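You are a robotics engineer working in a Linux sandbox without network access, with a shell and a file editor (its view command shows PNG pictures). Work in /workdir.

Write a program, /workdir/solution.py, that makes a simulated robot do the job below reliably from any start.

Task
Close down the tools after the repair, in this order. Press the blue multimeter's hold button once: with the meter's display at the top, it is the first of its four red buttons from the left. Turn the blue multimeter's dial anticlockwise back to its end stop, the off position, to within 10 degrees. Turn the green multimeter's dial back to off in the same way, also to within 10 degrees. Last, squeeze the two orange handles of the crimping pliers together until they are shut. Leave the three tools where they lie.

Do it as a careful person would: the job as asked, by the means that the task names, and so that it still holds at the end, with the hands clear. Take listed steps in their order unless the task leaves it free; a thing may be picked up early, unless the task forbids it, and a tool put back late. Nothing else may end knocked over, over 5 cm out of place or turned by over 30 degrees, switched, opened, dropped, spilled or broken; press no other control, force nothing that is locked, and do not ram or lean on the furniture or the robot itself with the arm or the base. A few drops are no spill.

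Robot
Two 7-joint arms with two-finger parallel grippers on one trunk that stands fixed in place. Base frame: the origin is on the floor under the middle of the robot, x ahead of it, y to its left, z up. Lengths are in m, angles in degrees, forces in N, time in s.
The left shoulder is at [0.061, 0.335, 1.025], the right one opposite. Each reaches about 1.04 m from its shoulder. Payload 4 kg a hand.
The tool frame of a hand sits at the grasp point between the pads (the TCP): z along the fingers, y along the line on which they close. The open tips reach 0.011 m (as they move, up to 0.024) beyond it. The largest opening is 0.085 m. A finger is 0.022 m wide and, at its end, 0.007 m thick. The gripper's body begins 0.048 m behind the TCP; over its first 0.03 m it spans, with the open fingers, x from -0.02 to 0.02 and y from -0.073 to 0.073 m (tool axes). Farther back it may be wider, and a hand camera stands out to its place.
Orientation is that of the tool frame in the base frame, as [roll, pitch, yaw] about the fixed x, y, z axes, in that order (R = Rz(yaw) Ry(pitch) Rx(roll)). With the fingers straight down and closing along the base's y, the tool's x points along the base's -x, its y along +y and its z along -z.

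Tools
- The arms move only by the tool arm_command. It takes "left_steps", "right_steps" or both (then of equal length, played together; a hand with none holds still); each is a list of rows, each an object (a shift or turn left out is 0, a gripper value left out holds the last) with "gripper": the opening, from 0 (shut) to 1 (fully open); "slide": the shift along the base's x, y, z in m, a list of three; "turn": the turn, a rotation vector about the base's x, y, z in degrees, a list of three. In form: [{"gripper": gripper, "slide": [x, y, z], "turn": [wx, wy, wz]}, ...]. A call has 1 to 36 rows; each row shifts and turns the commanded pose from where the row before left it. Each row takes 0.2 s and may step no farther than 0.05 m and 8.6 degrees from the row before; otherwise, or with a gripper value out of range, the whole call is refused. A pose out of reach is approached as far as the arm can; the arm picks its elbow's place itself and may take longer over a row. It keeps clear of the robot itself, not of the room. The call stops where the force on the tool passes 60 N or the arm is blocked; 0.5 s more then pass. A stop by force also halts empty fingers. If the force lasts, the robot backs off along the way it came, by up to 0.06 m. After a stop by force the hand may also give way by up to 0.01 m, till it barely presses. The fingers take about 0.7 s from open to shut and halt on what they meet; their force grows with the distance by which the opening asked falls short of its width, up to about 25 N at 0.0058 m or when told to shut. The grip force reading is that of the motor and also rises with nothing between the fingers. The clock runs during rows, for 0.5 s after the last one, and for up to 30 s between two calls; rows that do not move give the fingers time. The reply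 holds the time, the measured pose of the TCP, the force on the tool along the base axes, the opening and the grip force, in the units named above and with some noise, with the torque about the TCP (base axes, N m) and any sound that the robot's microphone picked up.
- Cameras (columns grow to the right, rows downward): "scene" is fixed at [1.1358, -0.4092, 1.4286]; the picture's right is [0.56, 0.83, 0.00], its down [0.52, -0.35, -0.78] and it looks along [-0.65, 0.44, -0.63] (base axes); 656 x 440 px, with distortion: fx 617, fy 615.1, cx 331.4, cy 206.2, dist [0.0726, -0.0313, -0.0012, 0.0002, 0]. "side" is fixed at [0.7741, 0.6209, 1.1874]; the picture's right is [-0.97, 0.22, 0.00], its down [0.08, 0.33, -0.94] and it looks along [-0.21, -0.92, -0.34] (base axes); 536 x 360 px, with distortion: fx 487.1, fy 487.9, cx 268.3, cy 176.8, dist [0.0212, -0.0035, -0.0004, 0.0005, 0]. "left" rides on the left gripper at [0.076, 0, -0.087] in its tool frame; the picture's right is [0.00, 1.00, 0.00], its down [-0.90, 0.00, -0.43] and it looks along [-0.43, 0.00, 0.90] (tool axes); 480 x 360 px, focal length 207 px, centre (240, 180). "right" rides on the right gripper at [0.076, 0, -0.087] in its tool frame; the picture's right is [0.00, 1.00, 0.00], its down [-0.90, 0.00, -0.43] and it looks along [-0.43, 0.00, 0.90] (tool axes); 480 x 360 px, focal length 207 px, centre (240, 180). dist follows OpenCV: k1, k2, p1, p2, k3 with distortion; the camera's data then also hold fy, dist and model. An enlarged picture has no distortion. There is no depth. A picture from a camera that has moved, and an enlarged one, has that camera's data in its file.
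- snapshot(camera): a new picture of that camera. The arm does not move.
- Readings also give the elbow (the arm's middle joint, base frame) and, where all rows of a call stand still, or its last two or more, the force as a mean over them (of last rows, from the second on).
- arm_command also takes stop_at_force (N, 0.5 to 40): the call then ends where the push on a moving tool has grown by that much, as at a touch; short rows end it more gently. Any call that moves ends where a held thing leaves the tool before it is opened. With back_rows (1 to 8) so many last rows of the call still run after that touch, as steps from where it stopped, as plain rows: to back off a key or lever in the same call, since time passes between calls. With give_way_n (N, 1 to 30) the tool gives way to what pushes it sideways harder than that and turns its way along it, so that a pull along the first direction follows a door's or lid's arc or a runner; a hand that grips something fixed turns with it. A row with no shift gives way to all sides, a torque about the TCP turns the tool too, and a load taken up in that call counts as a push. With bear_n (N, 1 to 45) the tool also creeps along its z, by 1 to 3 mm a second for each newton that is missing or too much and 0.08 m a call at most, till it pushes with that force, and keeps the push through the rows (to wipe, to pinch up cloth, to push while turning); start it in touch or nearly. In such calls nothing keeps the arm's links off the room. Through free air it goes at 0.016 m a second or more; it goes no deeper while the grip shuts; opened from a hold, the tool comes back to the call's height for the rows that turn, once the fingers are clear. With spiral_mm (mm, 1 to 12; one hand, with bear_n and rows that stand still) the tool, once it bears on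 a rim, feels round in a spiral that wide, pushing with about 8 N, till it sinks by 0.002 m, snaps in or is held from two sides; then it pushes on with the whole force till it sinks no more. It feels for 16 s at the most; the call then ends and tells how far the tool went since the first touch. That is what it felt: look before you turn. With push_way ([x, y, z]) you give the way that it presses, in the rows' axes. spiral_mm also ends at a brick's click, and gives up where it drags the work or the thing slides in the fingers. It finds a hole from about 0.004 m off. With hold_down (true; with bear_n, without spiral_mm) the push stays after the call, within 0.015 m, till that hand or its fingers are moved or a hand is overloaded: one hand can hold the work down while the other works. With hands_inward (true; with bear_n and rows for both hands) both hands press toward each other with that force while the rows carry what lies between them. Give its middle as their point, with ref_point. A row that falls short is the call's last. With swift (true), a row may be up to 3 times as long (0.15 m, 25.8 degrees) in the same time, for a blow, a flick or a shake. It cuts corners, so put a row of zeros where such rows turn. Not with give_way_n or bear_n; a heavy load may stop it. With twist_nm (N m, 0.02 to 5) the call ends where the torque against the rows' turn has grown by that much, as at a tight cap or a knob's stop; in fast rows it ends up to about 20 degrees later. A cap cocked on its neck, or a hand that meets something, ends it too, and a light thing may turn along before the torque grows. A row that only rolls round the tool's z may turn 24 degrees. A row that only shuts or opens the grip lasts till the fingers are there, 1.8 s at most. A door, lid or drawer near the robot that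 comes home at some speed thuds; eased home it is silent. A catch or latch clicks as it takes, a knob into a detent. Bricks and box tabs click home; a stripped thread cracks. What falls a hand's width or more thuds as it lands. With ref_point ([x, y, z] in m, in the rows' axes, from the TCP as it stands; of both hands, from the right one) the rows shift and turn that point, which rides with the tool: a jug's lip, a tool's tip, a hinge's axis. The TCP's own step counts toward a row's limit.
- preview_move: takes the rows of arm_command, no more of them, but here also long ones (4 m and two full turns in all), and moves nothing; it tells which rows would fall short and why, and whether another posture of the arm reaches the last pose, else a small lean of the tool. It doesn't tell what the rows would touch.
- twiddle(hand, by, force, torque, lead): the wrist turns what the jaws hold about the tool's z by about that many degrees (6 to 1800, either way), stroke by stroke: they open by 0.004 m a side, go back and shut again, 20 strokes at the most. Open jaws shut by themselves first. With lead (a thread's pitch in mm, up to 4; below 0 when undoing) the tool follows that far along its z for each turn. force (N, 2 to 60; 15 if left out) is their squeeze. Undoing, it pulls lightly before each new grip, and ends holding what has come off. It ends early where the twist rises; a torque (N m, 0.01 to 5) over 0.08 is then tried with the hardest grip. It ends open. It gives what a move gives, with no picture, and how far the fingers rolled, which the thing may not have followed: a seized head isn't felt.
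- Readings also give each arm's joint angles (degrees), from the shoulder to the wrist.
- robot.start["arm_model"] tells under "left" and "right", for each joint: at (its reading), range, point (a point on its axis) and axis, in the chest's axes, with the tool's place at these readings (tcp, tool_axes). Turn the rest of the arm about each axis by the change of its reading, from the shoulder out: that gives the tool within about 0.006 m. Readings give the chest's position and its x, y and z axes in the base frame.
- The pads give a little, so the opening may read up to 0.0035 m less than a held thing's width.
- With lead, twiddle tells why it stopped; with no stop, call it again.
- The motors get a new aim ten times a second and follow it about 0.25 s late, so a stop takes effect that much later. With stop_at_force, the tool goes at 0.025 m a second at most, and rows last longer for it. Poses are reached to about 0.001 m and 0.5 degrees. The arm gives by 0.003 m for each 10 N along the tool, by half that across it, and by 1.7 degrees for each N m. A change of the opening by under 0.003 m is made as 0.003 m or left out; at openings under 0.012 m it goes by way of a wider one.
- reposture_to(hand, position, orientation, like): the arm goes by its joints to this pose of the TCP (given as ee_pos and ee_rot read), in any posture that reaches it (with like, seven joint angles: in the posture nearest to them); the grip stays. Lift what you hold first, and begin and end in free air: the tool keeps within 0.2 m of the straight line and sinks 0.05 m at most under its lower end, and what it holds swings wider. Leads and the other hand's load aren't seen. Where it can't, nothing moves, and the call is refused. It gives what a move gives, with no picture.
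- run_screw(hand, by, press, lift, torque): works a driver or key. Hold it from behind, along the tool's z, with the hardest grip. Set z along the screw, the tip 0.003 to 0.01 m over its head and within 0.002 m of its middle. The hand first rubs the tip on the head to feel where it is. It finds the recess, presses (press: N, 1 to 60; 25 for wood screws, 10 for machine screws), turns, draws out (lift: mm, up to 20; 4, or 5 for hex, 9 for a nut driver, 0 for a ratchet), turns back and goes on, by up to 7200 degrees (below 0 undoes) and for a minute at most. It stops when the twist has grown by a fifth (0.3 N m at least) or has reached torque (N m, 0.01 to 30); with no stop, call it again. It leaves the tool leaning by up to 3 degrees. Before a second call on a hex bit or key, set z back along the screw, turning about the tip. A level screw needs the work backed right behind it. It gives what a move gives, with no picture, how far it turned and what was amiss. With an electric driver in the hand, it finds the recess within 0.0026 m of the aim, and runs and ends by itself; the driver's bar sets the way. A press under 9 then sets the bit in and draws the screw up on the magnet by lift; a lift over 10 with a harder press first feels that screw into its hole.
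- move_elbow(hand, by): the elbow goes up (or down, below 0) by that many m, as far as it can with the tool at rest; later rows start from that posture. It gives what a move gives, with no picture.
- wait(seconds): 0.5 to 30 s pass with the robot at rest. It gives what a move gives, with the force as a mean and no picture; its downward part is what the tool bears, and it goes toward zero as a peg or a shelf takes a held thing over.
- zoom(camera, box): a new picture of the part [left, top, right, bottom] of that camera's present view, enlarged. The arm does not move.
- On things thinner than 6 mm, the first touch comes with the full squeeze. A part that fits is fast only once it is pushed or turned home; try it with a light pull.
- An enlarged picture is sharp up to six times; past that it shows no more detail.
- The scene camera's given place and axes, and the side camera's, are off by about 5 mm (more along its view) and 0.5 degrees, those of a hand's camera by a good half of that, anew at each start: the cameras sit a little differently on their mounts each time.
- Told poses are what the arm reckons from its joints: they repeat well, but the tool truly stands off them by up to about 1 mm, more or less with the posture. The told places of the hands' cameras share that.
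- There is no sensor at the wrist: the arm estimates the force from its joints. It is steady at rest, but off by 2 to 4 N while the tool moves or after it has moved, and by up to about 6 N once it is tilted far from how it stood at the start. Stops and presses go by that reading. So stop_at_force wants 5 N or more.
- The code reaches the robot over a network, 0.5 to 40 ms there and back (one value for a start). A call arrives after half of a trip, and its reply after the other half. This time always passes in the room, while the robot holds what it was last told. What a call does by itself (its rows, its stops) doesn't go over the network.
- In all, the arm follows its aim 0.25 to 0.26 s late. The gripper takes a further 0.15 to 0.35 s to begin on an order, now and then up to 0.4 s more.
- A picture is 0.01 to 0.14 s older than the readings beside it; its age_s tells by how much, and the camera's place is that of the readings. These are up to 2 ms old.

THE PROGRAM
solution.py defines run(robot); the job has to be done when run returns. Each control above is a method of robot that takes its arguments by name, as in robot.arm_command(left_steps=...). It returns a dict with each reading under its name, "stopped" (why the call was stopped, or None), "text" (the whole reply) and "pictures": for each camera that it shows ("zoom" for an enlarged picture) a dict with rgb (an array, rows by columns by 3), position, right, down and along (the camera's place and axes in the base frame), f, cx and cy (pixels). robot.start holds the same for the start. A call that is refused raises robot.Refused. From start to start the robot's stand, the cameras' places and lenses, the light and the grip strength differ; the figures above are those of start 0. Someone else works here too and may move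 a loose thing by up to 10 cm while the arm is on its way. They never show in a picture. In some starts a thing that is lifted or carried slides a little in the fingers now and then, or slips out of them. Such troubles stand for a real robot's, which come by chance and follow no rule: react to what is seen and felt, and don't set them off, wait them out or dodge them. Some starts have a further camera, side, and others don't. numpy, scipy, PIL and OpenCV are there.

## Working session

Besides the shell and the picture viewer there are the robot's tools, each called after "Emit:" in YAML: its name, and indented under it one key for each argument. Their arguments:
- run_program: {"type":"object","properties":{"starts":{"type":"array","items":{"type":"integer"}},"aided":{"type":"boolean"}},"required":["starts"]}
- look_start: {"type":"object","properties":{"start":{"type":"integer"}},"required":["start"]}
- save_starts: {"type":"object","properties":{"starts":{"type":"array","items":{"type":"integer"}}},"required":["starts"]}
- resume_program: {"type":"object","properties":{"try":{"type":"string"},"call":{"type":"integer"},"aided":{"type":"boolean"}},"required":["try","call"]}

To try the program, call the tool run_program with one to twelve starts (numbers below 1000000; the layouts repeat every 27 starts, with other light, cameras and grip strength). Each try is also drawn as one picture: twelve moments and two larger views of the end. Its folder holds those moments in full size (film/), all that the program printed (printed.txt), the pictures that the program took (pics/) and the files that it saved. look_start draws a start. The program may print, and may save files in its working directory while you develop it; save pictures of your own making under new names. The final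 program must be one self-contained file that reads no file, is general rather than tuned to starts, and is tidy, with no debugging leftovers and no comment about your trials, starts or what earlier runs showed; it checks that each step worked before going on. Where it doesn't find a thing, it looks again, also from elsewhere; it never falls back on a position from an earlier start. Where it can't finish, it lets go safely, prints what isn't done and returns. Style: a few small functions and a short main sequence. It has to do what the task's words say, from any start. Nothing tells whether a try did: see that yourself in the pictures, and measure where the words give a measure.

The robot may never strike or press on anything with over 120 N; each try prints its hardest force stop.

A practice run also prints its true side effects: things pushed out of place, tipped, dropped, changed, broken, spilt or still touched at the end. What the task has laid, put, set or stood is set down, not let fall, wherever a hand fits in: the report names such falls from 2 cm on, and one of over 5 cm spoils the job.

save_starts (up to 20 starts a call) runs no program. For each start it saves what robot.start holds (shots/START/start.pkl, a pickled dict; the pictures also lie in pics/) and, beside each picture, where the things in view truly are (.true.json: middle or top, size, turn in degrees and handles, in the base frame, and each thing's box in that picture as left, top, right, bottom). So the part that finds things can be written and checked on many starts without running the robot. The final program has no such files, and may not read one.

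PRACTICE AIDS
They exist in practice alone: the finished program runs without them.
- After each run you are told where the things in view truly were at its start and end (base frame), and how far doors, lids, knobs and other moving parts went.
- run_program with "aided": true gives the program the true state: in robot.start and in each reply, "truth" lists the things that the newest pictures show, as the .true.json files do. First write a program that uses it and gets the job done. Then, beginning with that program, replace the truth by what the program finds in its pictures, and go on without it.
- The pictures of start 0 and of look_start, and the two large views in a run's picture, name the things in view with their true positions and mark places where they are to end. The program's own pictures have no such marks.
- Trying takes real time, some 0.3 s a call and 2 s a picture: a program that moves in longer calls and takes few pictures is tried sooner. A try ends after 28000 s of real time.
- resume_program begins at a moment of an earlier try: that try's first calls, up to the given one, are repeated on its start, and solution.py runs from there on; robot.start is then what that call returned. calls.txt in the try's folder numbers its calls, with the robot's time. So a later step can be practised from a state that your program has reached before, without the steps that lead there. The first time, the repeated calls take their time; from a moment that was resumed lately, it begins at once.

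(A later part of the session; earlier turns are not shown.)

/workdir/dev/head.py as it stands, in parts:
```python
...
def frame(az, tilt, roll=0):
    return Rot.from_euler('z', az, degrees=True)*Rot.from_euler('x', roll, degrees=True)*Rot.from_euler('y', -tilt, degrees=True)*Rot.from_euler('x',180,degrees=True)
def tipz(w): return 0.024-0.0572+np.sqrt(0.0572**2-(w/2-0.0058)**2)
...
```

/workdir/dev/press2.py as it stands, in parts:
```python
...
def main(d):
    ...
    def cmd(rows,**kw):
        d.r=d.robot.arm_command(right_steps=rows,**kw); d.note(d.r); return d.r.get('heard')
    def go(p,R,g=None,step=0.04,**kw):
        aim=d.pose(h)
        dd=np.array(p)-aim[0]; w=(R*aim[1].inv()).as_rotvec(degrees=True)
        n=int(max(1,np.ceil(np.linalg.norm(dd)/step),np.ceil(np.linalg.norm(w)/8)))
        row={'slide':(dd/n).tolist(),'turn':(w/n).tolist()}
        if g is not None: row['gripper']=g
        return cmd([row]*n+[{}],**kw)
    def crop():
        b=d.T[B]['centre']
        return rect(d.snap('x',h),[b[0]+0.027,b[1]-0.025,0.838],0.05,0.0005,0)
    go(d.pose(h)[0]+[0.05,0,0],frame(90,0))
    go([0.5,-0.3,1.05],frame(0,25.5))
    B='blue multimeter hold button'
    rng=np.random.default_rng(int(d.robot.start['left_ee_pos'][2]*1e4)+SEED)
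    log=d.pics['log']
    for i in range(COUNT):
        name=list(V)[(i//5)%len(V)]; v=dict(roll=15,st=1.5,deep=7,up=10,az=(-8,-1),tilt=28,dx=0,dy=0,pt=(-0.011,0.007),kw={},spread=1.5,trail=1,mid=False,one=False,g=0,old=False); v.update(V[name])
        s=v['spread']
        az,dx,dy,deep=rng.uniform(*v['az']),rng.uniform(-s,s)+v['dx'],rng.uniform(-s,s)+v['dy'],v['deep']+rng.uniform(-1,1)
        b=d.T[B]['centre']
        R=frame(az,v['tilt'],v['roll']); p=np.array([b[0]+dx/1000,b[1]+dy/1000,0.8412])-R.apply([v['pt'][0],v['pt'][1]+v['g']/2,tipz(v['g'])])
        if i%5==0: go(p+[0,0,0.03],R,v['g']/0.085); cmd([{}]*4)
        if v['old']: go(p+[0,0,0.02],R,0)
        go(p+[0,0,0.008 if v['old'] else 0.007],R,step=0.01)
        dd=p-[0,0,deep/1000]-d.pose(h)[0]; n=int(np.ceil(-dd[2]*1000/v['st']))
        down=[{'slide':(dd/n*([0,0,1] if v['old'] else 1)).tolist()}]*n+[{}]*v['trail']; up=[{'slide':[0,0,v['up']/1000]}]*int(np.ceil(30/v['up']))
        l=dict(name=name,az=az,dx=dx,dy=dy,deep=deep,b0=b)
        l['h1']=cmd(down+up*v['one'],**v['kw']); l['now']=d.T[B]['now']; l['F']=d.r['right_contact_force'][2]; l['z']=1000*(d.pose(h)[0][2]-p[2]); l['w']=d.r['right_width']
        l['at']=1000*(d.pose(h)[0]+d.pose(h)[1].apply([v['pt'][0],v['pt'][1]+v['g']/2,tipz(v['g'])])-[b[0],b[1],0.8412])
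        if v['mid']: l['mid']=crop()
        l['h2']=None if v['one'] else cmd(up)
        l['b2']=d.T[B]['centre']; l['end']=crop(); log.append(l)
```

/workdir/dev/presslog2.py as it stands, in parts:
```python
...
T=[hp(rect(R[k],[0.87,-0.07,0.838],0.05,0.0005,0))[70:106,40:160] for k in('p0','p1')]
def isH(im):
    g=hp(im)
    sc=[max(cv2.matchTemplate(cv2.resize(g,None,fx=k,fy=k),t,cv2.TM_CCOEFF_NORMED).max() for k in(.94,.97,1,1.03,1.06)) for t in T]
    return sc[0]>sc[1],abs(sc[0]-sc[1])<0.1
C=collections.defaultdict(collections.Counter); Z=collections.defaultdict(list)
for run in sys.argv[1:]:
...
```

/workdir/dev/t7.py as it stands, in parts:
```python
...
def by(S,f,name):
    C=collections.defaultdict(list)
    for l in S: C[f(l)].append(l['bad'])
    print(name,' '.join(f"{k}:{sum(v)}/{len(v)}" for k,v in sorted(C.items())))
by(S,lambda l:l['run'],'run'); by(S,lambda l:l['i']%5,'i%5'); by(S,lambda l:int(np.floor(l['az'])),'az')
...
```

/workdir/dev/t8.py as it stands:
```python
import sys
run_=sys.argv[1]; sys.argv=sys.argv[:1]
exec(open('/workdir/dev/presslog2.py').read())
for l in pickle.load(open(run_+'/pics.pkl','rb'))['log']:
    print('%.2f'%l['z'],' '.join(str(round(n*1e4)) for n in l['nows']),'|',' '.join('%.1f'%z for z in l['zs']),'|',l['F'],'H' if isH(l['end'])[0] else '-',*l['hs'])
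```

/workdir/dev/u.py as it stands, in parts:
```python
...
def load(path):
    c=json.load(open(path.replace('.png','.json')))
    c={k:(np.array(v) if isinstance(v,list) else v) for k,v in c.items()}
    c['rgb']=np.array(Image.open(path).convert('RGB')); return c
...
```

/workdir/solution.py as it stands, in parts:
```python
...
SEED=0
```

```bash
cd /workdir && python3 dev/t8.py runs/021_start3
```

```text
0.75 0 0 0 0 0 0 | 1.0 0.7 0.9 0.9 0.8 0.9 | 0.5 -
0.50 0 0 0 0 0 0 | 0.8 0.9 0.9 0.9 0.9 0.8 | 0.5 -
0.25 0 0 0 0 0 0 | 0.8 0.8 0.9 0.9 0.9 0.9 | 0.5 -
0.00 0 0 0 0 0 0 | 0.9 0.9 0.8 0.8 0.8 0.9 | 0.5 -
-0.25 0 0 0 0 0 0 | 0.9 0.9 0.9 0.9 0.8 0.9 | 0.3 -
-0.50 0 0 0 0 0 0 | -0.4 -0.3 -0.2 -0.2 -0.2 -0.3 | 1.0 -
-0.75 0 0 0 0 0 0 | -0.3 -0.3 -0.3 -0.3 -0.3 -0.2 | 1.0 -
-1.00 0 0 0 0 0 0 | -0.2 -0.2 -0.3 -0.3 -0.3 -0.3 | 0.8 -
-1.25 0 0 0 0 0 0 | -0.3 -0.3 -0.3 -0.3 -0.3 -0.2 | 0.6 -
-1.50 0 0 0 0 0 0 | -0.3 -0.2 -0.2 -0.2 -0.3 -0.3 | 0.8 -
-1.75 1 3 3 3 3 3 | -0.6 -0.9 -0.9 -1.1 -1.1 -1.1 | 1.6 -
-2.00 3 3 3 3 3 3 | -1.1 -1.1 -1.1 -1.1 -1.1 -1.0 | 1.5 -
-2.25 3 3 3 3 3 3 | -1.1 -1.0 -1.1 -1.1 -1.0 -1.0 | 1.3 -
-2.50 3 3 3 3 3 3 | -1.0 -1.0 -1.0 -1.0 -1.0 -1.0 | 1.6 -
-2.75 3 3 3 3 3 3 | -1.0 -1.0 -1.0 -1.0 -1.0 -1.0 | 1.6 -
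-3.00 7 8 8 8 8 8 | -1.5 -1.6 -1.6 -1.6 -1.6 -1.6 | 1.8 H
-3.25 8 8 8 8 8 8 | -1.6 -1.6 -1.6 -1.6 -1.6 -1.6 | 2.1 H
-3.50 8 8 8 8 8 8 | -1.6 -1.6 -1.6 -1.6 -1.6 -1.6 | 2.0 H
-3.75 10 11 11 11 11 11 | -1.8 -1.9 -1.9 -1.9 -1.9 -1.9 | 2.2 H click
-4.00 11 11 11 11 11 11 | -1.9 -1.9 -1.9 -1.9 -1.9 -1.9 | 2.3 H
-4.25 11 11 11 11 11 11 | -1.9 -1.9 -1.9 -1.9 -1.9 -1.9 | 2.3 H
-4.50 13 14 14 14 14 14 | -2.2 -2.2 -2.2 -2.3 -2.2 -2.2 | 2.5 H
-4.75 14 14 14 14 14 14 | -2.3 -2.2 -2.2 -2.2 -2.2 -2.2 | 2.6 H
-5.00 15 15 15 15 15 15 | -2.2 -2.2 -2.2 -2.2 -2.3 -2.3 | 3.3 H
-4.75 15 15 15 15 15 15 | -2.3 -2.3 -2.3 -2.3 -2.3 -2.3 | 3.5 H
-4.50 15 15 15 15 15 15 | -2.3 -2.3 -2.3 -2.3 -2.3 -2.3 | 3.6 H
-4.25 15 15 15 15 15 15 | -2.3 -2.3 -2.3 -2.3 -2.3 -2.3 | 3.7 H
-4.00 13 11 11 11 11 11 | -2.0 -1.7 -1.7 -1.7 -1.7 -1.7 | 2.5 H
-3.75 11 11 11 11 11 11 | -1.7 -1.7 -1.7 -1.7 -1.7 -1.7 | 2.7 H
-3.50 11 11 11 11 11 11 | -1.7 -1.7 -1.7 -1.7 -1.7 -1.7 | 2.8 H
-3.25 11 11 11 11 11 11 | -1.7 -1.7 -1.7 -1.7 -1.7 -1.7 | 2.4 H
-3.00 9 7 7 7 7 7 | -1.5 -1.3 -1.4 -1.4 -1.4 -1.4 | 2.4 H
-2.75 7 7 7 7 7 7 | -1.3 -1.3 -1.3 -1.3 -1.4 -1.3 | 2.4 H
-2.50 7 7 7 7 7 7 | -1.3 -1.4 -1.3 -1.4 -1.3 -1.3 | 2.4 H
-2.25 5 4 4 4 4 4 | -1.1 -1.0 -1.0 -1.0 -1.0 -1.0 | 2.1 H
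-2.00 4 4 4 4 4 4 | -1.0 -1.0 -1.0 -1.0 -1.0 -1.0 | 1.9 H
-1.75 3 2 2 2 2 2 | -0.7 -0.6 -0.6 -0.6 -0.6 -0.6 | 1.9 H
-1.50 2 2 2 2 2 2 | -0.6 -0.6 -0.6 -0.6 -0.6 -0.6 | 2.0 H
-1.25 2 2 2 2 2 2 | -0.6 -0.6 -0.6 -0.6 -0.6 -0.6 | 1.7 H
-1.00 0 0 0 0 0 0 | -0.4 -0.4 -0.4 -0.4 -0.4 -0.4 | 1.8 H
-0.75 0 0 0 0 0 0 | -0.4 -0.4 -0.4 -0.4 -0.4 -0.4 | 1.8 H
-0.50 0 0 0 0 0 0 | -0.1 0.5 0.4 0.3 0.4 0.3 | 1.0 H
-0.25 0 0 0 0 0 0 | 0.4 0.3 0.3 0.4 0.4 0.3 | 1.3 H
0.00 0 0 0 0 0 0 | 0.3 0.4 0.3 0.3 0.4 0.4 | 1.4 H
0.25 0 0 0 0 0 0 | 0.3 0.3 0.3 0.4 0.3 0.4 | 1.0 H
0.50 0 0 0 0 0 0 | 0.4 0.3 0.3 0.3 0.4 0.4 | 1.2 H
0.75 0 0 0 0 0 0 | 0.3 0.3 0.4 0.3 0.4 0.4 | 1.1 H
1.00 0 0 0 0 0 0 | 1.6 1.5 1.4 1.5 1.5 1.5 | 2.1 H
-5.00 15 | -2.7 | 3.7 - click
-4.00 15 | -2.6 | 3.4 -
-5.00 15 | -2.8 | 4.3 -
-3.60 15 | -2.7 | 3.8 -
-5.00 15 | -2.8 | 4.7 -
-3.20 15 | -2.7 | 4.1 -
-5.00 15 | -2.8 | 4.4 -
-2.80 14 | -2.4 | 3.2 -
-5.00 15 | -2.8 | 4.3 -
-2.40 12 | -2.2 | 3.4 -
-5.00 15 | -2.8 | 4.2 -
-2.00 8 | -1.5 | 2.8 -
-5.00 15 | -2.8 | 5.1 H
-1.60 7 | -1.2 | 2.6 H
-5.00 15 | -2.6 | 5.0 H
-1.20 4 | -0.9 | 4.2 -
-5.00 15 | -2.6 | 4.3 H click
-0.80 1 | -0.7 | 1.4 H
-5.00 15 | -2.4 | 3.3 - click
-0.40 1 | -0.7 | 1.9 -
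-5.00 15 | -2.5 | 3.4 H click
-0.00 0 | 1.0 | 0.2 H
-5.00 15 | -2.6 | 2.0 - click
0.40 0 | -0.2 | 0.5 -
-5.00 13 | -2.1 | 1.9 H click
0.80 0 | 0.8 | 0.3 H
-5.00 13 | -2.0 | 4.8 - click
```

```bash
cd /workdir && python3 - <<'E'
s=open('dev/press2.py').read()
s=s[:s.index("    for i in range(COUNT)")]+'''
    for i in range(COUNT):
        name=list(V)[i%len(V)]; v=dict(roll=15,st=1.5,deep=7,az=(0,10),tilt=33,pt=(-0.011,0.007),kw={},lat=0,top=8,bear=0); v.update(V[name])
        az=rng.uniform(*v['az']); b=d.T[B]['centre']
        R=frame(az,v['tilt'],v['roll']); p=np.array([b[0],b[1],0.8412])-R.apply([*v['pt'],tipz(0)])
        go(p+[0,0,0.025],R,0)
        if i==0: go(p+[0,0,0.025],R,0)
        go(p+[0,0,v['top']/1000],R,step=0.01)
        l=dict(name=name,az=az,b0=b,h=[],now=[],F=[]); off=np.zeros(3)
        for k in range(BLOCK):
            dd=np.array([0,0,-(v['top']+v['deep']+rng.uniform(-1,1))/1000]); n=int(np.ceil(-dd[2]*1000/v['st']))
            down=[{'slide':(dd/n).tolist()} for _ in range(n)]
            if v['lat']:
                for r in down[-4:]: r['slide'][1]=v['lat']/4000
                dd[1]=v['lat']/1000
            if v['bear']: l['h'].append(cmd([{}]*3,bear_n=v['bear'],push_way=[0,0,-1]))
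            else: l['h'].append(cmd(down,**v['kw']))
            l['now'].append(d.T[B]['now']); l['F'].append(d.r['right_contact_force'][2])
            new=np.r_[rng.uniform(-1.2,1.2,2),rng.uniform(-.7,.7)]/1000
            back=(new-off-dd-[0,0,0.03])/2; off=new
            last=k==BLOCK-1
            l['h'].append(cmd([{'slide':[0,0,0.01]}]*3+[{'slide':back.tolist()}]*2*(not last and not v['bear'])))
            if v['bear'] and not last: go(p+off+[0,0,v['top']/1000],R,step=0.01)
        l['b2']=d.T[B]['centre']; l['end']=crop(); log.append(l)
'''
open('dev/press4.py','w').write(s)
s=open('dev/presslog2.py').read()
s=s[:s.index("C=collections")]+'''
C=collections.defaultdict(collections.Counter); Z=collections.defaultdict(list); W=collections.defaultdict(collections.Counter)
for run in sys.argv[1:]:
    P=pickle.load(open(run+'/pics.pkl','rb')); prev=False
    for i,l in enumerate(P['log']):
        c=C[l['name']]; c['n']+=len(l['now']); Z[l['name']]+=l['F']
        H,un=isH(l['end']); mv=np.abs(np.subtract(l['b2'],l['b0'])).max()
        multi=sum(str(h).count('click')>1 for h in l['h'][::2])+sum(bool(h) for h in l['h'][1::2])
        c['BAD']+=int((H!=prev)!=len(l['now'])%2); W[l['name']][run]+=int((H!=prev)!=len(l['now'])%2)
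        c['unsure']+=int(un); c['noclick']+=sum(not h for h in l['h'][::2]); c['multi']+=multi; c['kick']+=int(mv>0.0015)
        prev=H
for k,c in C.items(): print(k,{a:b for a,b in c.items() if b},'F',np.median(Z[k]).round(1),list(W[k].values()))
'''
open('dev/presslog4.py','w').write(s)
E
(cat dev/head.py dev/u.py dev/press4.py; cat <<'E'
COUNT=12*18; SEED=2; BLOCK=6
V={'t28':dict(tilt=28,az=(-8,-1)),'old':{},'s3':dict(st=3),'s5':dict(st=5.5),'s8':dict(st=8.5),'s16':dict(st=17),'t40':dict(tilt=40),'t40s8':dict(tilt=40,st=8.5),
'lat':dict(lat=3),'slow':dict(st=0.5,top=4),'bear':dict(bear=7,top=4),'hard':dict(st=25,deep=14)}
E
) > solution.py
```

```text
(no output)
```

Emit:
run_program:
  starts: [1,2,3,4,6,7,8,11]
  aided: true

```text
start 1: the program ran to its end; ended at 5073 s after 3333 calls; force stops 2, the hardest at 60 N; side effects: meter was pushed out of place; picture: runs/022_start1/film.png
truly, at the start (base frame, m): blue multimeter hold button middle [0.843, 0.055, 0.84], slid to -0.0 (shut 0.0, open 0.002); blue multimeter dial middle [0.8, 0.03, 0.843], turned to 90.0 degrees (shut 0.0, open 180.0); green multimeter dial middle [0.82, 0.21, 0.843], turned to 135.0 degrees (shut 0.0, open 180.0); crimping pliers handle middle [0.726, -0.138, 0.808], turned to 24.0 degrees (shut 0.0, open 28.0); black bench probe middle [0.715, 0.139, 0.83], turned -138.0 degrees; red lead plug middle [0.751, 0.188, 0.842], turned -90.0 degrees; black lead plug middle [0.751, 0.21, 0.842], turned -90.0 degrees
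truly, at the end (base frame, m): blue multimeter hold button middle [0.898, 0.109, 0.84], slid to -0.0 (shut 0.0, open 0.002); blue multimeter dial middle [0.855, 0.084, 0.843], turned to 90.0 degrees (shut 0.0, open 180.0); green multimeter dial middle [0.82, 0.21, 0.843], turned to 135.0 degrees (shut 0.0, open 180.0); crimping pliers handle middle [0.726, -0.138, 0.808], turned to 24.0 degrees (shut 0.0, open 28.0); blue multimeter light button middle [0.898, 0.092, 0.84], slid to -0.0 (shut 0.0, open 0.002); blue multimeter max button middle [0.898, 0.075, 0.84], slid to -0.0 (shut 0.0, open 0.002); blue multimeter rel button middle [0.898, 0.058, 0.84], slid to -0.0 (shut 0.0, open 0.002); blue multimeter middle [0.872, 0.083, 0.819], turned -90.0 degrees; green multimeter rel button middle [0.863, 0.185, 0.84], slid to -0.0 (shut 0.0, open 0.002); green multimeter max button middle [0.863, 0.202, 0.84], slid to -0.0 (shut 0.0, open 0.002); red bench lead middle [0.875, 0.153, 0.81]; green multimeter light button middle [0.863, 0.218, 0.84], slid to -0.0 (shut 0.0, open 0.002); green multimeter hold button middle [0.863, 0.235, 0.84], slid to -0.0 (shut 0.0, open 0.002); red bench probe middle [0.79, 0.153, 0.805], turned -171.0 degrees; green multimeter middle [0.837, 0.21, 0.819], turned -90.0 degrees; red lead plug middle [0.751, 0.188, 0.842], turned -90.0 degrees
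truly, parts that move: blue multimeter hold button slides from 0 (shut) to 2 (open) mm: -0 at the start, -0 to 1.5 on the way, -0 at the end; blue multimeter dial turns from 0 (shut) to 180 (open) degrees: 90 at the start, 90 to 90 on the way, 90 at the end; green multimeter dial turns from 0 (shut) to 180 (open) degrees: 135 at the start, 135 to 135 on the way, 135 at the end; crimping pliers handle turns from 0 (shut) to 28 (open) degrees: 24 at the start, 24 to 24 on the way, 24 at the end; blue multimeter light button slides from 0 (shut) to 2 (open) mm: -0 at the start, -0 to -0 on the way, -0 at the end; blue multimeter max button slides from 0 (shut) to 2 (open) mm: -0 at the start, -0 to -0 on the way, -0 at the end; blue multimeter rel button slides from 0 (shut) to 2 (open) mm: -0 at the start, -0 to -0 on the way, -0 at the end; green multimeter rel button slides from 0 (shut) to 2 (open) mm: -0 at the start, -0 to -0 on the way, -0 at the end

start 2: the program ran to its end; ended at 5004 s after 3333 calls; force stops 1, the hardest at 60 N; side effects: meter was pushed out of place; picture: runs/022_start2/film.png
truly, at the start (base frame, m): blue multimeter hold button middle [0.843, 0.005, 0.84], slid to -0.0 (shut 0.0, open 0.002); blue multimeter dial middle [0.8, -0.02, 0.843], turned to 90.0 degrees (shut 0.0, open 180.0); green multimeter dial middle [0.82, 0.16, 0.843], turned to 135.0 degrees (shut 0.0, open 180.0); crimping pliers handle middle [0.726, -0.188, 0.808], turned to 24.0 degrees (shut 0.0, open 28.0); black bench probe middle [0.715, 0.089, 0.83], turned -138.0 degrees; red lead plug middle [0.751, 0.138, 0.842], turned -90.0 degrees; black lead plug middle [0.751, 0.16, 0.842], turned -90.0 degrees; red bench probe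 middle [0.775, 0.101, 0.806], turned 175.0 degrees
truly, at the end (base frame, m): blue multimeter hold button middle [0.902, 0.069, 0.84], slid to -0.0 (shut 0.0, open 0.002); blue multimeter dial middle [0.86, 0.043, 0.843], turned to 90.0 degrees (shut 0.0, open 180.0); green multimeter dial middle [0.82, 0.16, 0.843], turned to 135.0 degrees (shut 0.0, open 180.0); crimping pliers handle middle [0.726, -0.188, 0.808], turned to 24.0 degrees (shut 0.0, open 28.0); blue multimeter light button middle [0.903, 0.052, 0.84], slid to -0.0 (shut 0.0, open 0.002); blue multimeter max button middle [0.903, 0.036, 0.84], slid to -0.0 (shut 0.0, open 0.002); blue multimeter rel button middle [0.903, 0.019, 0.84], slid to -0.0 (shut 0.0, open 0.002); green multimeter rel button middle [0.863, 0.135, 0.84], slid to -0.0 (shut 0.0, open 0.002); blue multimeter middle [0.877, 0.044, 0.819], turned -89.0 degrees; green multimeter max button middle [0.863, 0.152, 0.84], slid to -0.0 (shut 0.0, open 0.002); red bench lead middle [0.875, 0.108, 0.81]; green multimeter light button middle [0.863, 0.168, 0.84], slid to -0.0 (shut 0.0, open 0.002); green multimeter hold button middle [0.863, 0.185, 0.84], slid to -0.0 (shut 0.0, open 0.002); green multimeter middle [0.837, 0.16, 0.819], turned -90.0 degrees; red bench probe middle [0.784, 0.1, 0.806], turned -168.0 degrees; red lead plug middle [0.751, 0.138, 0.842], turned -90.0 degrees
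truly, parts that move: blue multimeter hold button slides from 0 (shut) to 2 (open) mm: -0 at the start, -0 to 1.5 on the way, -0 at the end; blue multimeter dial turns from 0 (shut) to 180 (open) degrees: 90 at the start, 90 to 90 on the way, 90 at the end; green multimeter dial turns from 0 (shut) to 180 (open) degrees: 135 at the start, 135 to 135 on the way, 135 at the end; crimping pliers handle turns from 0 (shut) to 28 (open) degrees: 24 at the start, 24 to 24 on the way, 24 at the end; blue multimeter light button slides from 0 (shut) to 2 (open) mm: -0 at the start, -0 to -0 on the way, -0 at the end; blue multimeter max button slides from 0 (shut) to 2 (open) mm: -0 at the start, -0 to -0 on the way, -0 at the end; blue multimeter rel button slides from 0 (shut) to 2 (open) mm: -0 at the start, -0 to -0 on the way, -0 at the end; green multimeter rel button slides from 0 (shut) to 2 (open) mm: -0 at the start, -0 to -0 on the way, -0 at the end

start 3: the program ran to its end; ended at 5066 s after 3333 calls; force stops 2, the hardest at 60 N; side effects: meter was pushed out of place; picture: runs/022_start3/film.png
truly, at the start (base frame, m): blue multimeter hold button middle [0.843, -0.045, 0.84], slid to -0.0 (shut 0.0, open 0.002); blue multimeter dial middle [0.8, -0.07, 0.843], turned to 90.0 degrees (shut 0.0, open 180.0); green multimeter dial middle [0.82, 0.11, 0.843], turned to 135.0 degrees (shut 0.0, open 180.0); crimping pliers handle middle [0.726, -0.238, 0.808], turned to 24.0 degrees (shut 0.0, open 28.0); black bench probe middle [0.715, 0.039, 0.83], turned -138.0 degrees; black lead plug middle [0.751, 0.11, 0.842], turned -90.0 degrees; red lead plug middle [0.751, 0.088, 0.842], turned -90.0 degrees; black bench lead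 middle [0.806, 0.155, 0.831]; red bench probe middle [0.775, 0.051, 0.806], turned 175.0 degrees
truly, at the end (base frame, m): blue multimeter hold button middle [0.921, 0.032, 0.84], slid to -0.0 (shut 0.0, open 0.002); blue multimeter dial middle [0.879, 0.005, 0.843], turned to 90.0 degrees (shut 0.0, open 180.0); green multimeter dial middle [0.82, 0.11, 0.843], turned to 135.0 degrees (shut 0.0, open 180.0); crimping pliers handle middle [0.726, -0.238, 0.808], turned to 24.0 degrees (shut 0.0, open 28.0); blue multimeter light button middle [0.922, 0.015, 0.84], slid to -0.0 (shut 0.0, open 0.002); blue multimeter max button middle [0.922, -0.002, 0.84], slid to -0.0 (shut 0.0, open 0.002); blue multimeter rel button middle [0.923, -0.019, 0.84], slid to -0.0 (shut 0.0, open 0.002); blue multimeter middle [0.896, 0.006, 0.819], turned -88.0 degrees; red bench lead middle [0.881, 0.067, 0.81]; green multimeter light button middle [0.863, 0.118, 0.84], slid to -0.0 (shut 0.0, open 0.002); green multimeter hold button middle [0.863, 0.135, 0.84], slid to -0.0 (shut 0.0, open 0.002); green multimeter middle [0.837, 0.11, 0.819], turned -90.0 degrees; red bench probe middle [0.793, 0.046, 0.807], turned -165.0 degrees; red lead plug middle [0.751, 0.088, 0.842], turned -90.0 degrees; black lead plug middle [0.751, 0.11, 0.842], turned -90.0 degrees; black bench lead middle [0.806, 0.155, 0.831]
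truly, parts that move: blue multimeter hold button slides from 0 (shut) to 2 (open) mm: -0 at the start, -0 to 1.5 on the way, -0 at the end; blue multimeter dial turns from 0 (shut) to 180 (open) degrees: 90 at the start, 90 to 90 on the way, 90 at the end; green multimeter dial turns from 0 (shut) to 180 (open) degrees: 135 at the start, 135 to 135 on the way, 135 at the end; crimping pliers handle turns from 0 (shut) to 28 (open) degrees: 24 at the start, 24 to 24 on the way, 24 at the end; blue multimeter light button slides from 0 (shut) to 2 (open) mm: -0 at the start, -0 to 0.4 on the way, -0 at the end; blue multimeter max button slides from 0 (shut) to 2 (open) mm: -0 at the start, -0 to -0 on the way, -0 at the end; blue multimeter rel button slides from 0 (shut) to 2 (open) mm: -0 at the start, -0 to -0 on the way, -0 at the end; green multimeter rel button slides from 0 (shut) to 2 (open) mm: -0 at the start, -0 to -0 on the way, -0 at the end

start 4: the program ran to its end; ended at 4997 s after 3333 calls; force stops 3, the hardest at 60 N; side effects: meter was pushed out of place; picture: runs/022_start4/film.png
truly, at the start (base frame, m): blue multimeter hold button middle [0.843, 0.055, 0.84], slid to -0.0 (shut 0.0, open 0.002); blue multimeter dial middle [0.8, 0.03, 0.843], turned to 90.0 degrees (shut 0.0, open 180.0); green multimeter dial middle [0.82, 0.21, 0.843], turned to 135.0 degrees (shut 0.0, open 180.0); crimping pliers handle middle [0.726, -0.138, 0.808], turned to 24.0 degrees (shut 0.0, open 28.0); black bench probe middle [0.715, 0.139, 0.83], turned -138.0 degrees; red lead plug middle [0.751, 0.188, 0.842], turned -90.0 degrees; black lead plug middle [0.751, 0.21, 0.842], turned -90.0 degrees; red bench probe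 middle [0.775, 0.151, 0.806], turned 175.0 degrees
truly, at the end (base frame, m): blue multimeter hold button middle [0.876, 0.113, 0.84], slid to -0.0 (shut 0.0, open 0.002); blue multimeter dial middle [0.835, 0.085, 0.843], turned to 90.0 degrees (shut 0.0, open 180.0); green multimeter dial middle [0.82, 0.21, 0.843], turned to 135.0 degrees (shut 0.0, open 180.0); crimping pliers handle middle [0.726, -0.138, 0.808], turned to 24.0 degrees (shut 0.0, open 28.0); blue multimeter light button middle [0.877, 0.096, 0.84], slid to -0.0 (shut 0.0, open 0.002); blue multimeter max button middle [0.878, 0.079, 0.84], slid to -0.0 (shut 0.0, open 0.002); blue multimeter rel button middle [0.879, 0.063, 0.84], slid to -0.0 (shut 0.0, open 0.002); blue multimeter middle [0.852, 0.086, 0.819], turned -87.0 degrees; green multimeter rel button middle [0.863, 0.185, 0.84], slid to -0.0 (shut 0.0, open 0.002); red bench lead middle [0.876, 0.151, 0.81]; green multimeter max button middle [0.863, 0.201, 0.84], slid to -0.0 (shut 0.0, open 0.002); green multimeter light button middle [0.863, 0.218, 0.84], slid to -0.0 (shut 0.0, open 0.002); red bench probe middle [0.788, 0.148, 0.806], turned -167.0 degrees; green multimeter middle [0.837, 0.21, 0.819], turned -90.0 degrees; green multimeter hold button middle [0.863, 0.235, 0.84], slid to -0.0 (shut 0.0, open 0.002); red lead plug middle [0.751, 0.188, 0.842], turned -90.0 degrees
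truly, parts that move: blue multimeter hold button slides from 0 (shut) to 2 (open) mm: -0 at the start, -0 to 1.5 on the way, -0 at the end; blue multimeter dial turns from 0 (shut) to 180 (open) degrees: 90 at the start, 90 to 90 on the way, 90 at the end; green multimeter dial turns from 0 (shut) to 180 (open) degrees: 135 at the start, 135 to 135 on the way, 135 at the end; crimping pliers handle turns from 0 (shut) to 28 (open) degrees: 24 at the start, 24 to 24 on the way, 24 at the end; blue multimeter light button slides from 0 (shut) to 2 (open) mm: -0 at the start, -0 to -0 on the way, -0 at the end; blue multimeter max button slides from 0 (shut) to 2 (open) mm: -0 at the start, -0 to -0 on the way, -0 at the end; blue multimeter rel button slides from 0 (shut) to 2 (open) mm: -0 at the start, -0 to -0 on the way, -0 at the end; green multimeter rel button slides from 0 (shut) to 2 (open) mm: -0 at the start, -0 to -0 on the way, -0 at the end

start 6: the program ran to its end; ended at 4969 s after 3333 calls; force stops 2, the hardest at 60 N; side effects: meter was pushed out of place; picture: runs/022_start6/film.png
truly, at the start (base frame, m): blue multimeter hold button middle [0.843, -0.045, 0.84], slid to -0.0 (shut 0.0, open 0.002); blue multimeter dial middle [0.8, -0.07, 0.843], turned to 90.0 degrees (shut 0.0, open 180.0); green multimeter dial middle [0.82, 0.11, 0.843], turned to 135.0 degrees (shut 0.0, open 180.0); crimping pliers handle middle [0.726, -0.238, 0.808], turned to 24.0 degrees (shut 0.0, open 28.0); black lead plug middle [0.751, 0.11, 0.842], turned -90.0 degrees; black bench probe middle [0.715, 0.039, 0.83], turned -138.0 degrees; red lead plug middle [0.751, 0.088, 0.842], turned -90.0 degrees; black bench lead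 middle [0.806, 0.155, 0.831]; red bench probe middle [0.775, 0.051, 0.806], turned 175.0 degrees; green multimeter middle [0.837, 0.11, 0.819], turned -90.0 degrees; green multimeter hold button middle [0.863, 0.135, 0.84], slid to -0.0 (shut 0.0, open 0.002); green multimeter light button middle [0.863, 0.118, 0.84], slid to -0.0 (shut 0.0, open 0.002); green multimeter max button middle [0.863, 0.101, 0.84], slid to -0.0 (shut 0.0, open 0.002); green multimeter rel button middle [0.863, 0.085, 0.84], slid to -0.0 (shut 0.0, open 0.002); crimping pliers middle [0.783, -0.252, 0.808], turned -90.0 degrees; red bench lead middle [0.862, 0.03, 0.81]
truly, at the end (base frame, m): blue multimeter hold button middle [0.917, 0.031, 0.84], slid to -0.0 (shut 0.0, open 0.002); blue multimeter dial middle [0.875, 0.004, 0.843], turned to 90.0 degrees (shut 0.0, open 180.0); green multimeter dial middle [0.82, 0.11, 0.843], turned to 135.0 degrees (shut 0.0, open 180.0); crimping pliers handle middle [0.726, -0.238, 0.808], turned to 24.0 degrees (shut 0.0, open 28.0); blue multimeter light button middle [0.917, 0.014, 0.84], slid to -0.0 (shut 0.0, open 0.002); blue multimeter max button middle [0.918, -0.003, 0.84], slid to -0.0 (shut 0.0, open 0.002); blue multimeter rel button middle [0.918, -0.02, 0.84], slid to -0.0 (shut 0.0, open 0.002); green multimeter rel button middle [0.863, 0.085, 0.84], slid to -0.0 (shut 0.0, open 0.002); blue multimeter middle [0.892, 0.005, 0.819], turned -88.0 degrees; green multimeter max button middle [0.863, 0.102, 0.84], slid to -0.0 (shut 0.0, open 0.002); red bench lead middle [0.884, 0.067, 0.81]; green multimeter light button middle [0.863, 0.119, 0.84], slid to -0.0 (shut 0.0, open 0.002); green multimeter hold button middle [0.863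, 0.135, 0.84], slid to -0.0 (shut 0.0, open 0.002); green multimeter middle [0.837, 0.11, 0.819], turned -90.0 degrees; red bench probe middle [0.797, 0.046, 0.808], turned -165.0 degrees; red lead plug middle [0.751, 0.088, 0.842], turned -90.0 degrees
truly, parts that move: blue multimeter hold button slides from 0 (shut) to 2 (open) mm: -0 at the start, -0 to 1.5 on the way, -0 at the end; blue multimeter dial turns from 0 (shut) to 180 (open) degrees: 90 at the start, 90 to 90 on the way, 90 at the end; green multimeter dial turns from 0 (shut) to 180 (open) degrees: 135 at the start, 135 to 135 on the way, 135 at the end; crimping pliers handle turns from 0 (shut) to 28 (open) degrees: 24 at the start, 24 to 24 on the way, 24 at the end; green multimeter hold button slides from 0 (shut) to 2 (open) mm: -0 at the start, -0 to -0 on the way, -0 at the end; green multimeter light button slides from 0 (shut) to 2 (open) mm: -0 at the start, -0 to -0 on the way, -0 at the end; green multimeter max button slides from 0 (shut) to 2 (open) mm: -0 at the start, -0 to -0 on the way, -0 at the end; green multimeter rel button slides from 0 (shut) to 2 (open) mm: -0 at the start, -0 to -0 on the way, -0 at the end

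start 7: the program ran to its end; ended at 4990 s after 3333 calls; force stops 5, the hardest at 60 N; side effects: meter was pushed out of place; picture: runs/022_start7/film.png
truly, at the start (base frame, m): blue multimeter hold button middle [0.843, 0.055, 0.84], slid to -0.0 (shut 0.0, open 0.002); blue multimeter dial middle [0.8, 0.03, 0.843], turned to 90.0 degrees (shut 0.0, open 180.0); green multimeter dial middle [0.82, 0.21, 0.843], turned to 135.0 degrees (shut 0.0, open 180.0); crimping pliers handle middle [0.726, -0.138, 0.808], turned to 24.0 degrees (shut 0.0, open 28.0); black bench probe middle [0.715, 0.139, 0.83], turned -138.0 degrees; red lead plug middle [0.751, 0.188, 0.842], turned -90.0 degrees; black lead plug middle [0.751, 0.21, 0.842], turned -90.0 degrees
truly, at the end (base frame, m): blue multimeter hold button middle [0.882, 0.119, 0.84], slid to -0.0 (shut 0.0, open 0.002); blue multimeter dial middle [0.84, 0.092, 0.843], turned to 90.0 degrees (shut 0.0, open 180.0); green multimeter dial middle [0.82, 0.21, 0.843], turned to 135.0 degrees (shut 0.0, open 180.0); crimping pliers handle middle [0.726, -0.138, 0.808], turned to 24.0 degrees (shut 0.0, open 28.0); blue multimeter light button middle [0.883, 0.102, 0.84], slid to -0.0 (shut 0.0, open 0.002); blue multimeter max button middle [0.884, 0.086, 0.84], slid to -0.0 (shut 0.0, open 0.002); blue multimeter rel button middle [0.884, 0.069, 0.84], slid to -0.0 (shut 0.0, open 0.002); blue multimeter middle [0.857, 0.093, 0.819], turned -88.0 degrees; green multimeter rel button middle [0.863, 0.185, 0.84], slid to -0.0 (shut 0.0, open 0.002); green multimeter max button middle [0.863, 0.201, 0.84], slid to -0.0 (shut 0.0, open 0.002); red bench lead middle [0.877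, 0.154, 0.81]; green multimeter light button middle [0.863, 0.218, 0.84], slid to -0.0 (shut 0.0, open 0.002); red bench probe middle [0.792, 0.147, 0.806], turned -166.0 degrees; green multimeter middle [0.837, 0.21, 0.819], turned -90.0 degrees; green multimeter hold button middle [0.863, 0.235, 0.84], slid to -0.0 (shut 0.0, open 0.002); red lead plug middle [0.751, 0.188, 0.842], turned -90.0 degrees
truly, parts that move: blue multimeter hold button slides from 0 (shut) to 2 (open) mm: -0 at the start, -0 to 1.5 on the way, -0 at the end; blue multimeter dial turns from 0 (shut) to 180 (open) degrees: 90 at the start, 90 to 90 on the way, 90 at the end; green multimeter dial turns from 0 (shut) to 180 (open) degrees: 135 at the start, 135 to 135 on the way, 135 at the end; crimping pliers handle turns from 0 (shut) to 28 (open) degrees: 24 at the start, 24 to 24 on the way, 24 at the end; blue multimeter light button slides from 0 (shut) to 2 (open) mm: -0 at the start, -0 to -0 on the way, -0 at the end; blue multimeter max button slides from 0 (shut) to 2 (open) mm: -0 at the start, -0 to -0 on the way, -0 at the end; blue multimeter rel button slides from 0 (shut) to 2 (open) mm: -0 at the start, -0 to -0 on the way, -0 at the end; green multimeter rel button slides from 0 (shut) to 2 (open) mm: -0 at the start, -0 to -0 on the way, -0 at the end

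start 8: the program ran to its end; ended at 5048 s after 3333 calls; force stops 5, the hardest at 60 N; side effects: meter was pushed out of place; picture: runs/022_start8/film.png
truly, at the start (base frame, m): blue multimeter hold button middle [0.843, 0.005, 0.84], slid to -0.0 (shut 0.0, open 0.002); blue multimeter dial middle [0.8, -0.02, 0.843], turned to 90.0 degrees (shut 0.0, open 180.0); green multimeter dial middle [0.82, 0.16, 0.843], turned to 135.0 degrees (shut 0.0, open 180.0); crimping pliers handle middle [0.726, -0.188, 0.808], turned to 24.0 degrees (shut 0.0, open 28.0); black bench probe middle [0.715, 0.089, 0.83], turned -138.0 degrees; black lead plug middle [0.751, 0.16, 0.842], turned -90.0 degrees; red lead plug middle [0.751, 0.138, 0.842], turned -90.0 degrees; red bench probe middle [0.775, 0.101, 0.806], turned 175.0 degrees; black bench lead middle [0.806, 0.205, 0.831]
truly, at the end (base frame, m): blue multimeter hold button middle [0.898, 0.076, 0.84], slid to -0.0 (shut 0.0, open 0.002); blue multimeter dial middle [0.857, 0.047, 0.843], turned to 90.0 degrees (shut 0.0, open 180.0); green multimeter dial middle [0.82, 0.16, 0.843], turned to 135.0 degrees (shut 0.0, open 180.0); crimping pliers handle middle [0.726, -0.188, 0.808], turned to 24.0 degrees (shut 0.0, open 28.0); blue multimeter light button middle [0.9, 0.059, 0.84], slid to -0.0 (shut 0.0, open 0.002); blue multimeter max button middle [0.901, 0.042, 0.84], slid to -0.0 (shut 0.0, open 0.002); blue multimeter rel button middle [0.902, 0.025, 0.84], slid to -0.0 (shut 0.0, open 0.002); green multimeter rel button middle [0.863, 0.135, 0.84], slid to -0.0 (shut 0.0, open 0.002); blue multimeter middle [0.874, 0.048, 0.819], turned -86.0 degrees; green multimeter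 max button middle [0.863, 0.151, 0.84], slid to -0.0 (shut 0.0, open 0.002); red bench lead middle [0.879, 0.109, 0.81]; green multimeter light button middle [0.863, 0.168, 0.84], slid to -0.0 (shut 0.0, open 0.002); green multimeter hold button middle [0.863, 0.185, 0.84], slid to -0.0 (shut 0.0, open 0.002); green multimeter middle [0.837, 0.16, 0.819], turned -90.0 degrees; red bench probe middle [0.796, 0.096, 0.806], turned -165.0 degrees; red lead plug middle [0.751, 0.138, 0.842], turned -90.0 degrees
truly, parts that move: blue multimeter hold button slides from 0 (shut) to 2 (open) mm: -0 at the start, -0 to 1.5 on the way, -0 at the end; blue multimeter dial turns from 0 (shut) to 180 (open) degrees: 90 at the start, 90 to 90 on the way, 90 at the end; green multimeter dial turns from 0 (shut) to 180 (open) degrees: 135 at the start, 135 to 135 on the way, 135 at the end; crimping pliers handle turns from 0 (shut) to 28 (open) degrees: 24 at the start, 24 to 24 on the way, 24 at the end; blue multimeter light button slides from 0 (shut) to 2 (open) mm: -0 at the start, -0 to -0 on the way, -0 at the end; blue multimeter max button slides from 0 (shut) to 2 (open) mm: -0 at the start, -0 to -0 on the way, -0 at the end; blue multimeter rel button slides from 0 (shut) to 2 (open) mm: -0 at the start, -0 to -0 on the way, -0 at the end; green multimeter rel button slides from 0 (shut) to 2 (open) mm: -0 at the start, -0 to -0 on the way, -0 at the end

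start 11: the program ran to its end; ended at 4982 s after 3333 calls; force stops 1, the hardest at 60 N; side effects: meter was pushed out of place; picture: runs/022_start11/film.png
truly, at the start (base frame, m): blue multimeter hold button middle [0.843, 0.005, 0.84], slid to -0.0 (shut 0.0, open 0.002); blue multimeter dial middle [0.8, -0.02, 0.843], turned to 90.0 degrees (shut 0.0, open 180.0); green multimeter dial middle [0.82, 0.16, 0.843], turned to 135.0 degrees (shut 0.0, open 180.0); crimping pliers handle middle [0.726, -0.188, 0.808], turned to 24.0 degrees (shut 0.0, open 28.0); crimping pliers middle [0.783, -0.202, 0.808], turned -90.0 degrees; black bench probe middle [0.715, 0.089, 0.83], turned -138.0 degrees; black lead plug middle [0.751, 0.16, 0.842], turned -90.0 degrees; red lead plug middle [0.751, 0.138, 0.842], turned -90.0 degrees
truly, at the end (base frame, m): blue multimeter hold button middle [0.907, 0.071, 0.84], slid to -0.0 (shut 0.0, open 0.002); blue multimeter dial middle [0.864, 0.045, 0.843], turned to 90.0 degrees (shut 0.0, open 180.0); green multimeter dial middle [0.82, 0.16, 0.843], turned to 135.0 degrees (shut 0.0, open 180.0); crimping pliers handle middle [0.726, -0.188, 0.808], turned to 24.0 degrees (shut 0.0, open 28.0); blue multimeter light button middle [0.907, 0.054, 0.84], slid to -0.0 (shut 0.0, open 0.002); blue multimeter max button middle [0.907, 0.037, 0.84], slid to -0.0 (shut 0.0, open 0.002); blue multimeter rel button middle [0.908, 0.021, 0.84], slid to -0.0 (shut 0.0, open 0.002); blue multimeter middle [0.881, 0.046, 0.819], turned -89.0 degrees; green multimeter rel button middle [0.863, 0.135, 0.84], slid to -0.0 (shut 0.0, open 0.002); green multimeter max button middle [0.863, 0.151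, 0.84], slid to -0.0 (shut 0.0, open 0.002); red bench lead middle [0.878, 0.11, 0.81]; green multimeter light button middle [0.863, 0.168, 0.84], slid to -0.0 (shut 0.0, open 0.002); green multimeter hold button middle [0.863, 0.185, 0.84], slid to -0.0 (shut 0.0, open 0.002); green multimeter middle [0.837, 0.16, 0.819], turned -90.0 degrees; red bench probe middle [0.788, 0.101, 0.806], turned -170.0 degrees; red lead plug middle [0.751, 0.138, 0.842], turned -90.0 degrees
truly, parts that move: blue multimeter hold button slides from 0 (shut) to 2 (open) mm: -0 at the start, -0 to 1.5 on the way, -0 at the end; blue multimeter dial turns from 0 (shut) to 180 (open) degrees: 90 at the start, 90 to 90 on the way, 90 at the end; green multimeter dial turns from 0 (shut) to 180 (open) degrees: 135 at the start, 135 to 135 on the way, 135 at the end; crimping pliers handle turns from 0 (shut) to 28 (open) degrees: 24 at the start, 24 to 24 on the way, 24 at the end; blue multimeter rel button slides from 0 (shut) to 2 (open) mm: -0 at the start, -0 to -0 on the way, -0 at the end; blue multimeter max button slides from 0 (shut) to 2 (open) mm: -0 at the start, -0 to -0 on the way, -0 at the end; blue multimeter light button slides from 0 (shut) to 2 (open) mm: -0 at the start, -0 to -0 on the way, -0 at the end; green multimeter rel button slides from 0 (shut) to 2 (open) mm: -0 at the start, -0 to -0 on the way, -0 at the end
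```

```bash
cd /workdir; python3 dev/presslog4.py runs/022_start{1,4,7,2,8,11,3,6}
```

```text
t28 {'n': 864, 'BAD': 14, 'noclick': 555, 'multi': 4} F 1.7 [1, 2, 2, 1, 1, 3, 3, 1]
old {'n': 864, 'BAD': 10, 'noclick': 434, 'multi': 6, 'kick': 1} F 2.9 [1, 1, 1, 2, 0, 2, 1, 2]
s3 {'n': 864, 'BAD': 15, 'noclick': 434, 'multi': 15, 'kick': 1} F 2.8 [1, 1, 1, 1, 5, 2, 1, 3]
s5 {'n': 864, 'BAD': 13, 'noclick': 433, 'multi': 23, 'kick': 4} F 2.6 [1, 1, 2, 3, 0, 1, 2, 3]
s8 {'n': 864, 'BAD': 1, 'noclick': 442, 'multi': 9, 'kick': 22} F 2.8 [0, 0, 1, 0, 0, 0, 0, 0]
s16 {'n': 864, 'BAD': 2, 'noclick': 431, 'multi': 11, 'kick': 30} F 2.4 [0, 1, 0, 1, 0, 0, 0, 0]
t40 {'n': 864, 'BAD': 27, 'multi': 8, 'kick': 1} F 5.6 [7, 2, 4, 2, 0, 6, 4, 2]
t40s8 {'n': 864, 'BAD': 16, 'multi': 29, 'kick': 42} F 4.9 [1, 2, 2, 2, 0, 2, 4, 3]
lat {'n': 864, 'BAD': 26, 'noclick': 480, 'multi': 40, 'kick': 39} F 2.4 [4, 2, 2, 3, 4, 4, 2, 5]
slow {'n': 864, 'BAD': 7, 'noclick': 472, 'multi': 1, 'kick': 1} F 2.8 [1, 2, 1, 0, 0, 2, 0, 1]
bear {'n': 864, 'BAD': 17, 'noclick': 598, 'multi': 7, 'kick': 2} F 2.1 [0, 1, 3, 3, 2, 0, 3, 5]
hard {'n': 864, 'BAD': 12, 'noclick': 458, 'multi': 67, 'kick': 26} F 2.2 [2, 3, 1, 1, 2, 1, 1, 1]
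```

```bash
cd /workdir && python3 - <<'E'
s=open('dev/presslog4.py').read()
s=s.replace("        c=C[l['name']];","        if not all(l['h'][::2]): C[l['name']]['skip']+=1; prev=isH(l['end'])[0]; continue\n        C[l['name']]['mv']+=round(1000*(l['b2'][0]-l['b0'][0]))\n        c=C[l['name']];")
open('dev/presslog4.py','w').write(s)
E
python3 dev/presslog4.py runs/022_start{1,4,7,2,8,11,3,6}
```

```text
t28 {'mv': 13, 'n': 300, 'BAD': 11, 'multi': 3, 'skip': 94} F 5.0 [1, 2, 2, 1, 1, 1, 2, 1]
old {'mv': 2, 'n': 426, 'BAD': 9, 'multi': 6, 'kick': 1, 'skip': 73} F 5.6 [1, 1, 0, 2, 0, 2, 1, 2]
s3 {'mv': 8, 'n': 414, 'BAD': 13, 'multi': 7, 'kick': 1, 'skip': 75} F 5.5 [1, 1, 1, 0, 5, 2, 1, 2]
s5 {'mv': 23, 'n': 426, 'BAD': 11, 'multi': 20, 'kick': 4, 'skip': 73} F 4.8 [0, 1, 2, 3, 0, 1, 2, 2]
s8 {'mv': 63, 'n': 414, 'multi': 6, 'kick': 22, 'skip': 75} F 4.8 [0, 0, 0, 0, 0, 0, 0, 0]
s16 {'mv': 66, 'n': 426, 'BAD': 1, 'multi': 9, 'kick': 29, 'skip': 73} F 4.9 [0, 0, 0, 1, 0, 0, 0, 0]
t40 {'mv': 6, 'n': 864, 'BAD': 27, 'multi': 8, 'kick': 1} F 5.6 [7, 2, 4, 2, 0, 6, 4, 2]
t40s8 {'mv': 143, 'n': 864, 'BAD': 16, 'multi': 29, 'kick': 42} F 4.9 [1, 2, 2, 2, 0, 2, 4, 3]
lat {'mv': 26, 'n': 372, 'BAD': 23, 'multi': 36, 'kick': 35, 'skip': 82} F 5.0 [3, 2, 2, 3, 4, 4, 1, 4]
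slow {'mv': 4, 'n': 390, 'BAD': 5, 'multi': 1, 'kick': 1, 'skip': 79} F 6.4 [1, 2, 1, 0, 0, 1, 0, 0]
bear {'skip': 112, 'mv': 11, 'n': 192, 'BAD': 6, 'multi': 6, 'kick': 2} F 3.2 [0, 0, 3, 1, 0, 2]
hard {'mv': 62, 'n': 402, 'BAD': 11, 'multi': 67, 'kick': 25, 'skip': 77} F 9.5 [2, 2, 1, 1, 2, 1, 1, 1]
```

```bash
cd /workdir && cat > dev/t9.py <<'E'
import sys,glob
sys.argv=sys.argv[:1]
exec(open('/workdir/dev/presslog2.py').read())
A=[]
for run in sorted(glob.glob('runs/022_*')):
    P=pickle.load(open(run+'/pics.pkl','rb')); prev=False; x0=P['log'][0]['b0']
    for i,l in enumerate(P['log']):
        H,un=isH(l.pop('end')); l.update(bad=H!=prev,run=run,i=i,moved=np.linalg.norm(np.subtract(l['b0'],x0))); prev=H
        if all(l['h'][::2]): A.append(l)
for n in dict.fromkeys(l['name'] for l in A):
    L=[l for l in A if l['name']==n]
    C=collections.defaultdict(list)
    for l in L: C[(min(1,sum(str(h).count('click')>1 for h in l['h'][::2])),min(1,sum(bool(h) for h in l['h'][1::2])))].append(l['bad'])
    D=np.array([np.subtract(l['b2'],l['b0'])[:2]*1000 for l in L])
    print(n,{k:f'{sum(v)}/{len(v)}' for k,v in sorted(C.items())},'near',sum(l['bad'] for l in L if l['moved']<.04),sum(l['moved']<.04 for l in L),'mv',D.mean(0).round(1),abs(D).max(0).round())
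print(collections.Counter(h for l in A for h in l['h']))
E
python3 dev/t9.py; grep -v 's arm_command$' runs/022_start7/calls.txt | grep -v 'snapshot$' | head
```

```text
t28 {(0, 0): '10/48', (1, 0): '1/2'} near 10 48 mv [0.3 0.1] [1. 1.]
old {(0, 0): '7/67', (1, 0): '2/4'} near 4 53 mv [0.  0.1] [1. 2.]
s3 {(0, 0): '10/63', (1, 0): '3/6'} near 8 53 mv [0.1 0.1] [2. 1.]
s5 {(0, 0): '1/54', (1, 0): '9/16', (1, 1): '1/1'} near 5 53 mv [0.3 0.2] [2. 1.]
s8 {(0, 0): '0/65', (1, 0): '0/4'} near 0 53 mv [0.9 0.5] [4. 2.]
s16 {(0, 0): '0/69', (1, 0): '1/2'} near 0 52 mv [0.9 0.5] [6. 3.]
t40 {(0, 0): '23/138', (1, 0): '4/6'} near 1 51 mv [0. 0.] [1. 2.]
t40s8 {(0, 0): '0/120', (1, 0): '16/24'} near 1 51 mv [1.  0.4] [4. 2.]
lat {(0, 0): '6/34', (0, 1): '1/2', (1, 0): '14/24', (1, 1): '2/2'} near 17 48 mv [0.4 4.9] [ 4. 12.]
slow {(0, 0): '4/64', (1, 0): '1/1'} near 2 46 mv [0.1 0.1] [2. 1.]
hard {(0, 0): '0/46', (1, 0): '10/17', (1, 1): '1/4'} near 10 45 mv [0.9 0.7] [4. 4.]
bear {(0, 0): '3/28', (1, 0): '3/4'} near 1 23 mv [0.3 0.1] [2. 1.]
Counter({None: 5479, 'click': 5314, 'click, click': 182, 'click, click, click': 5})
```

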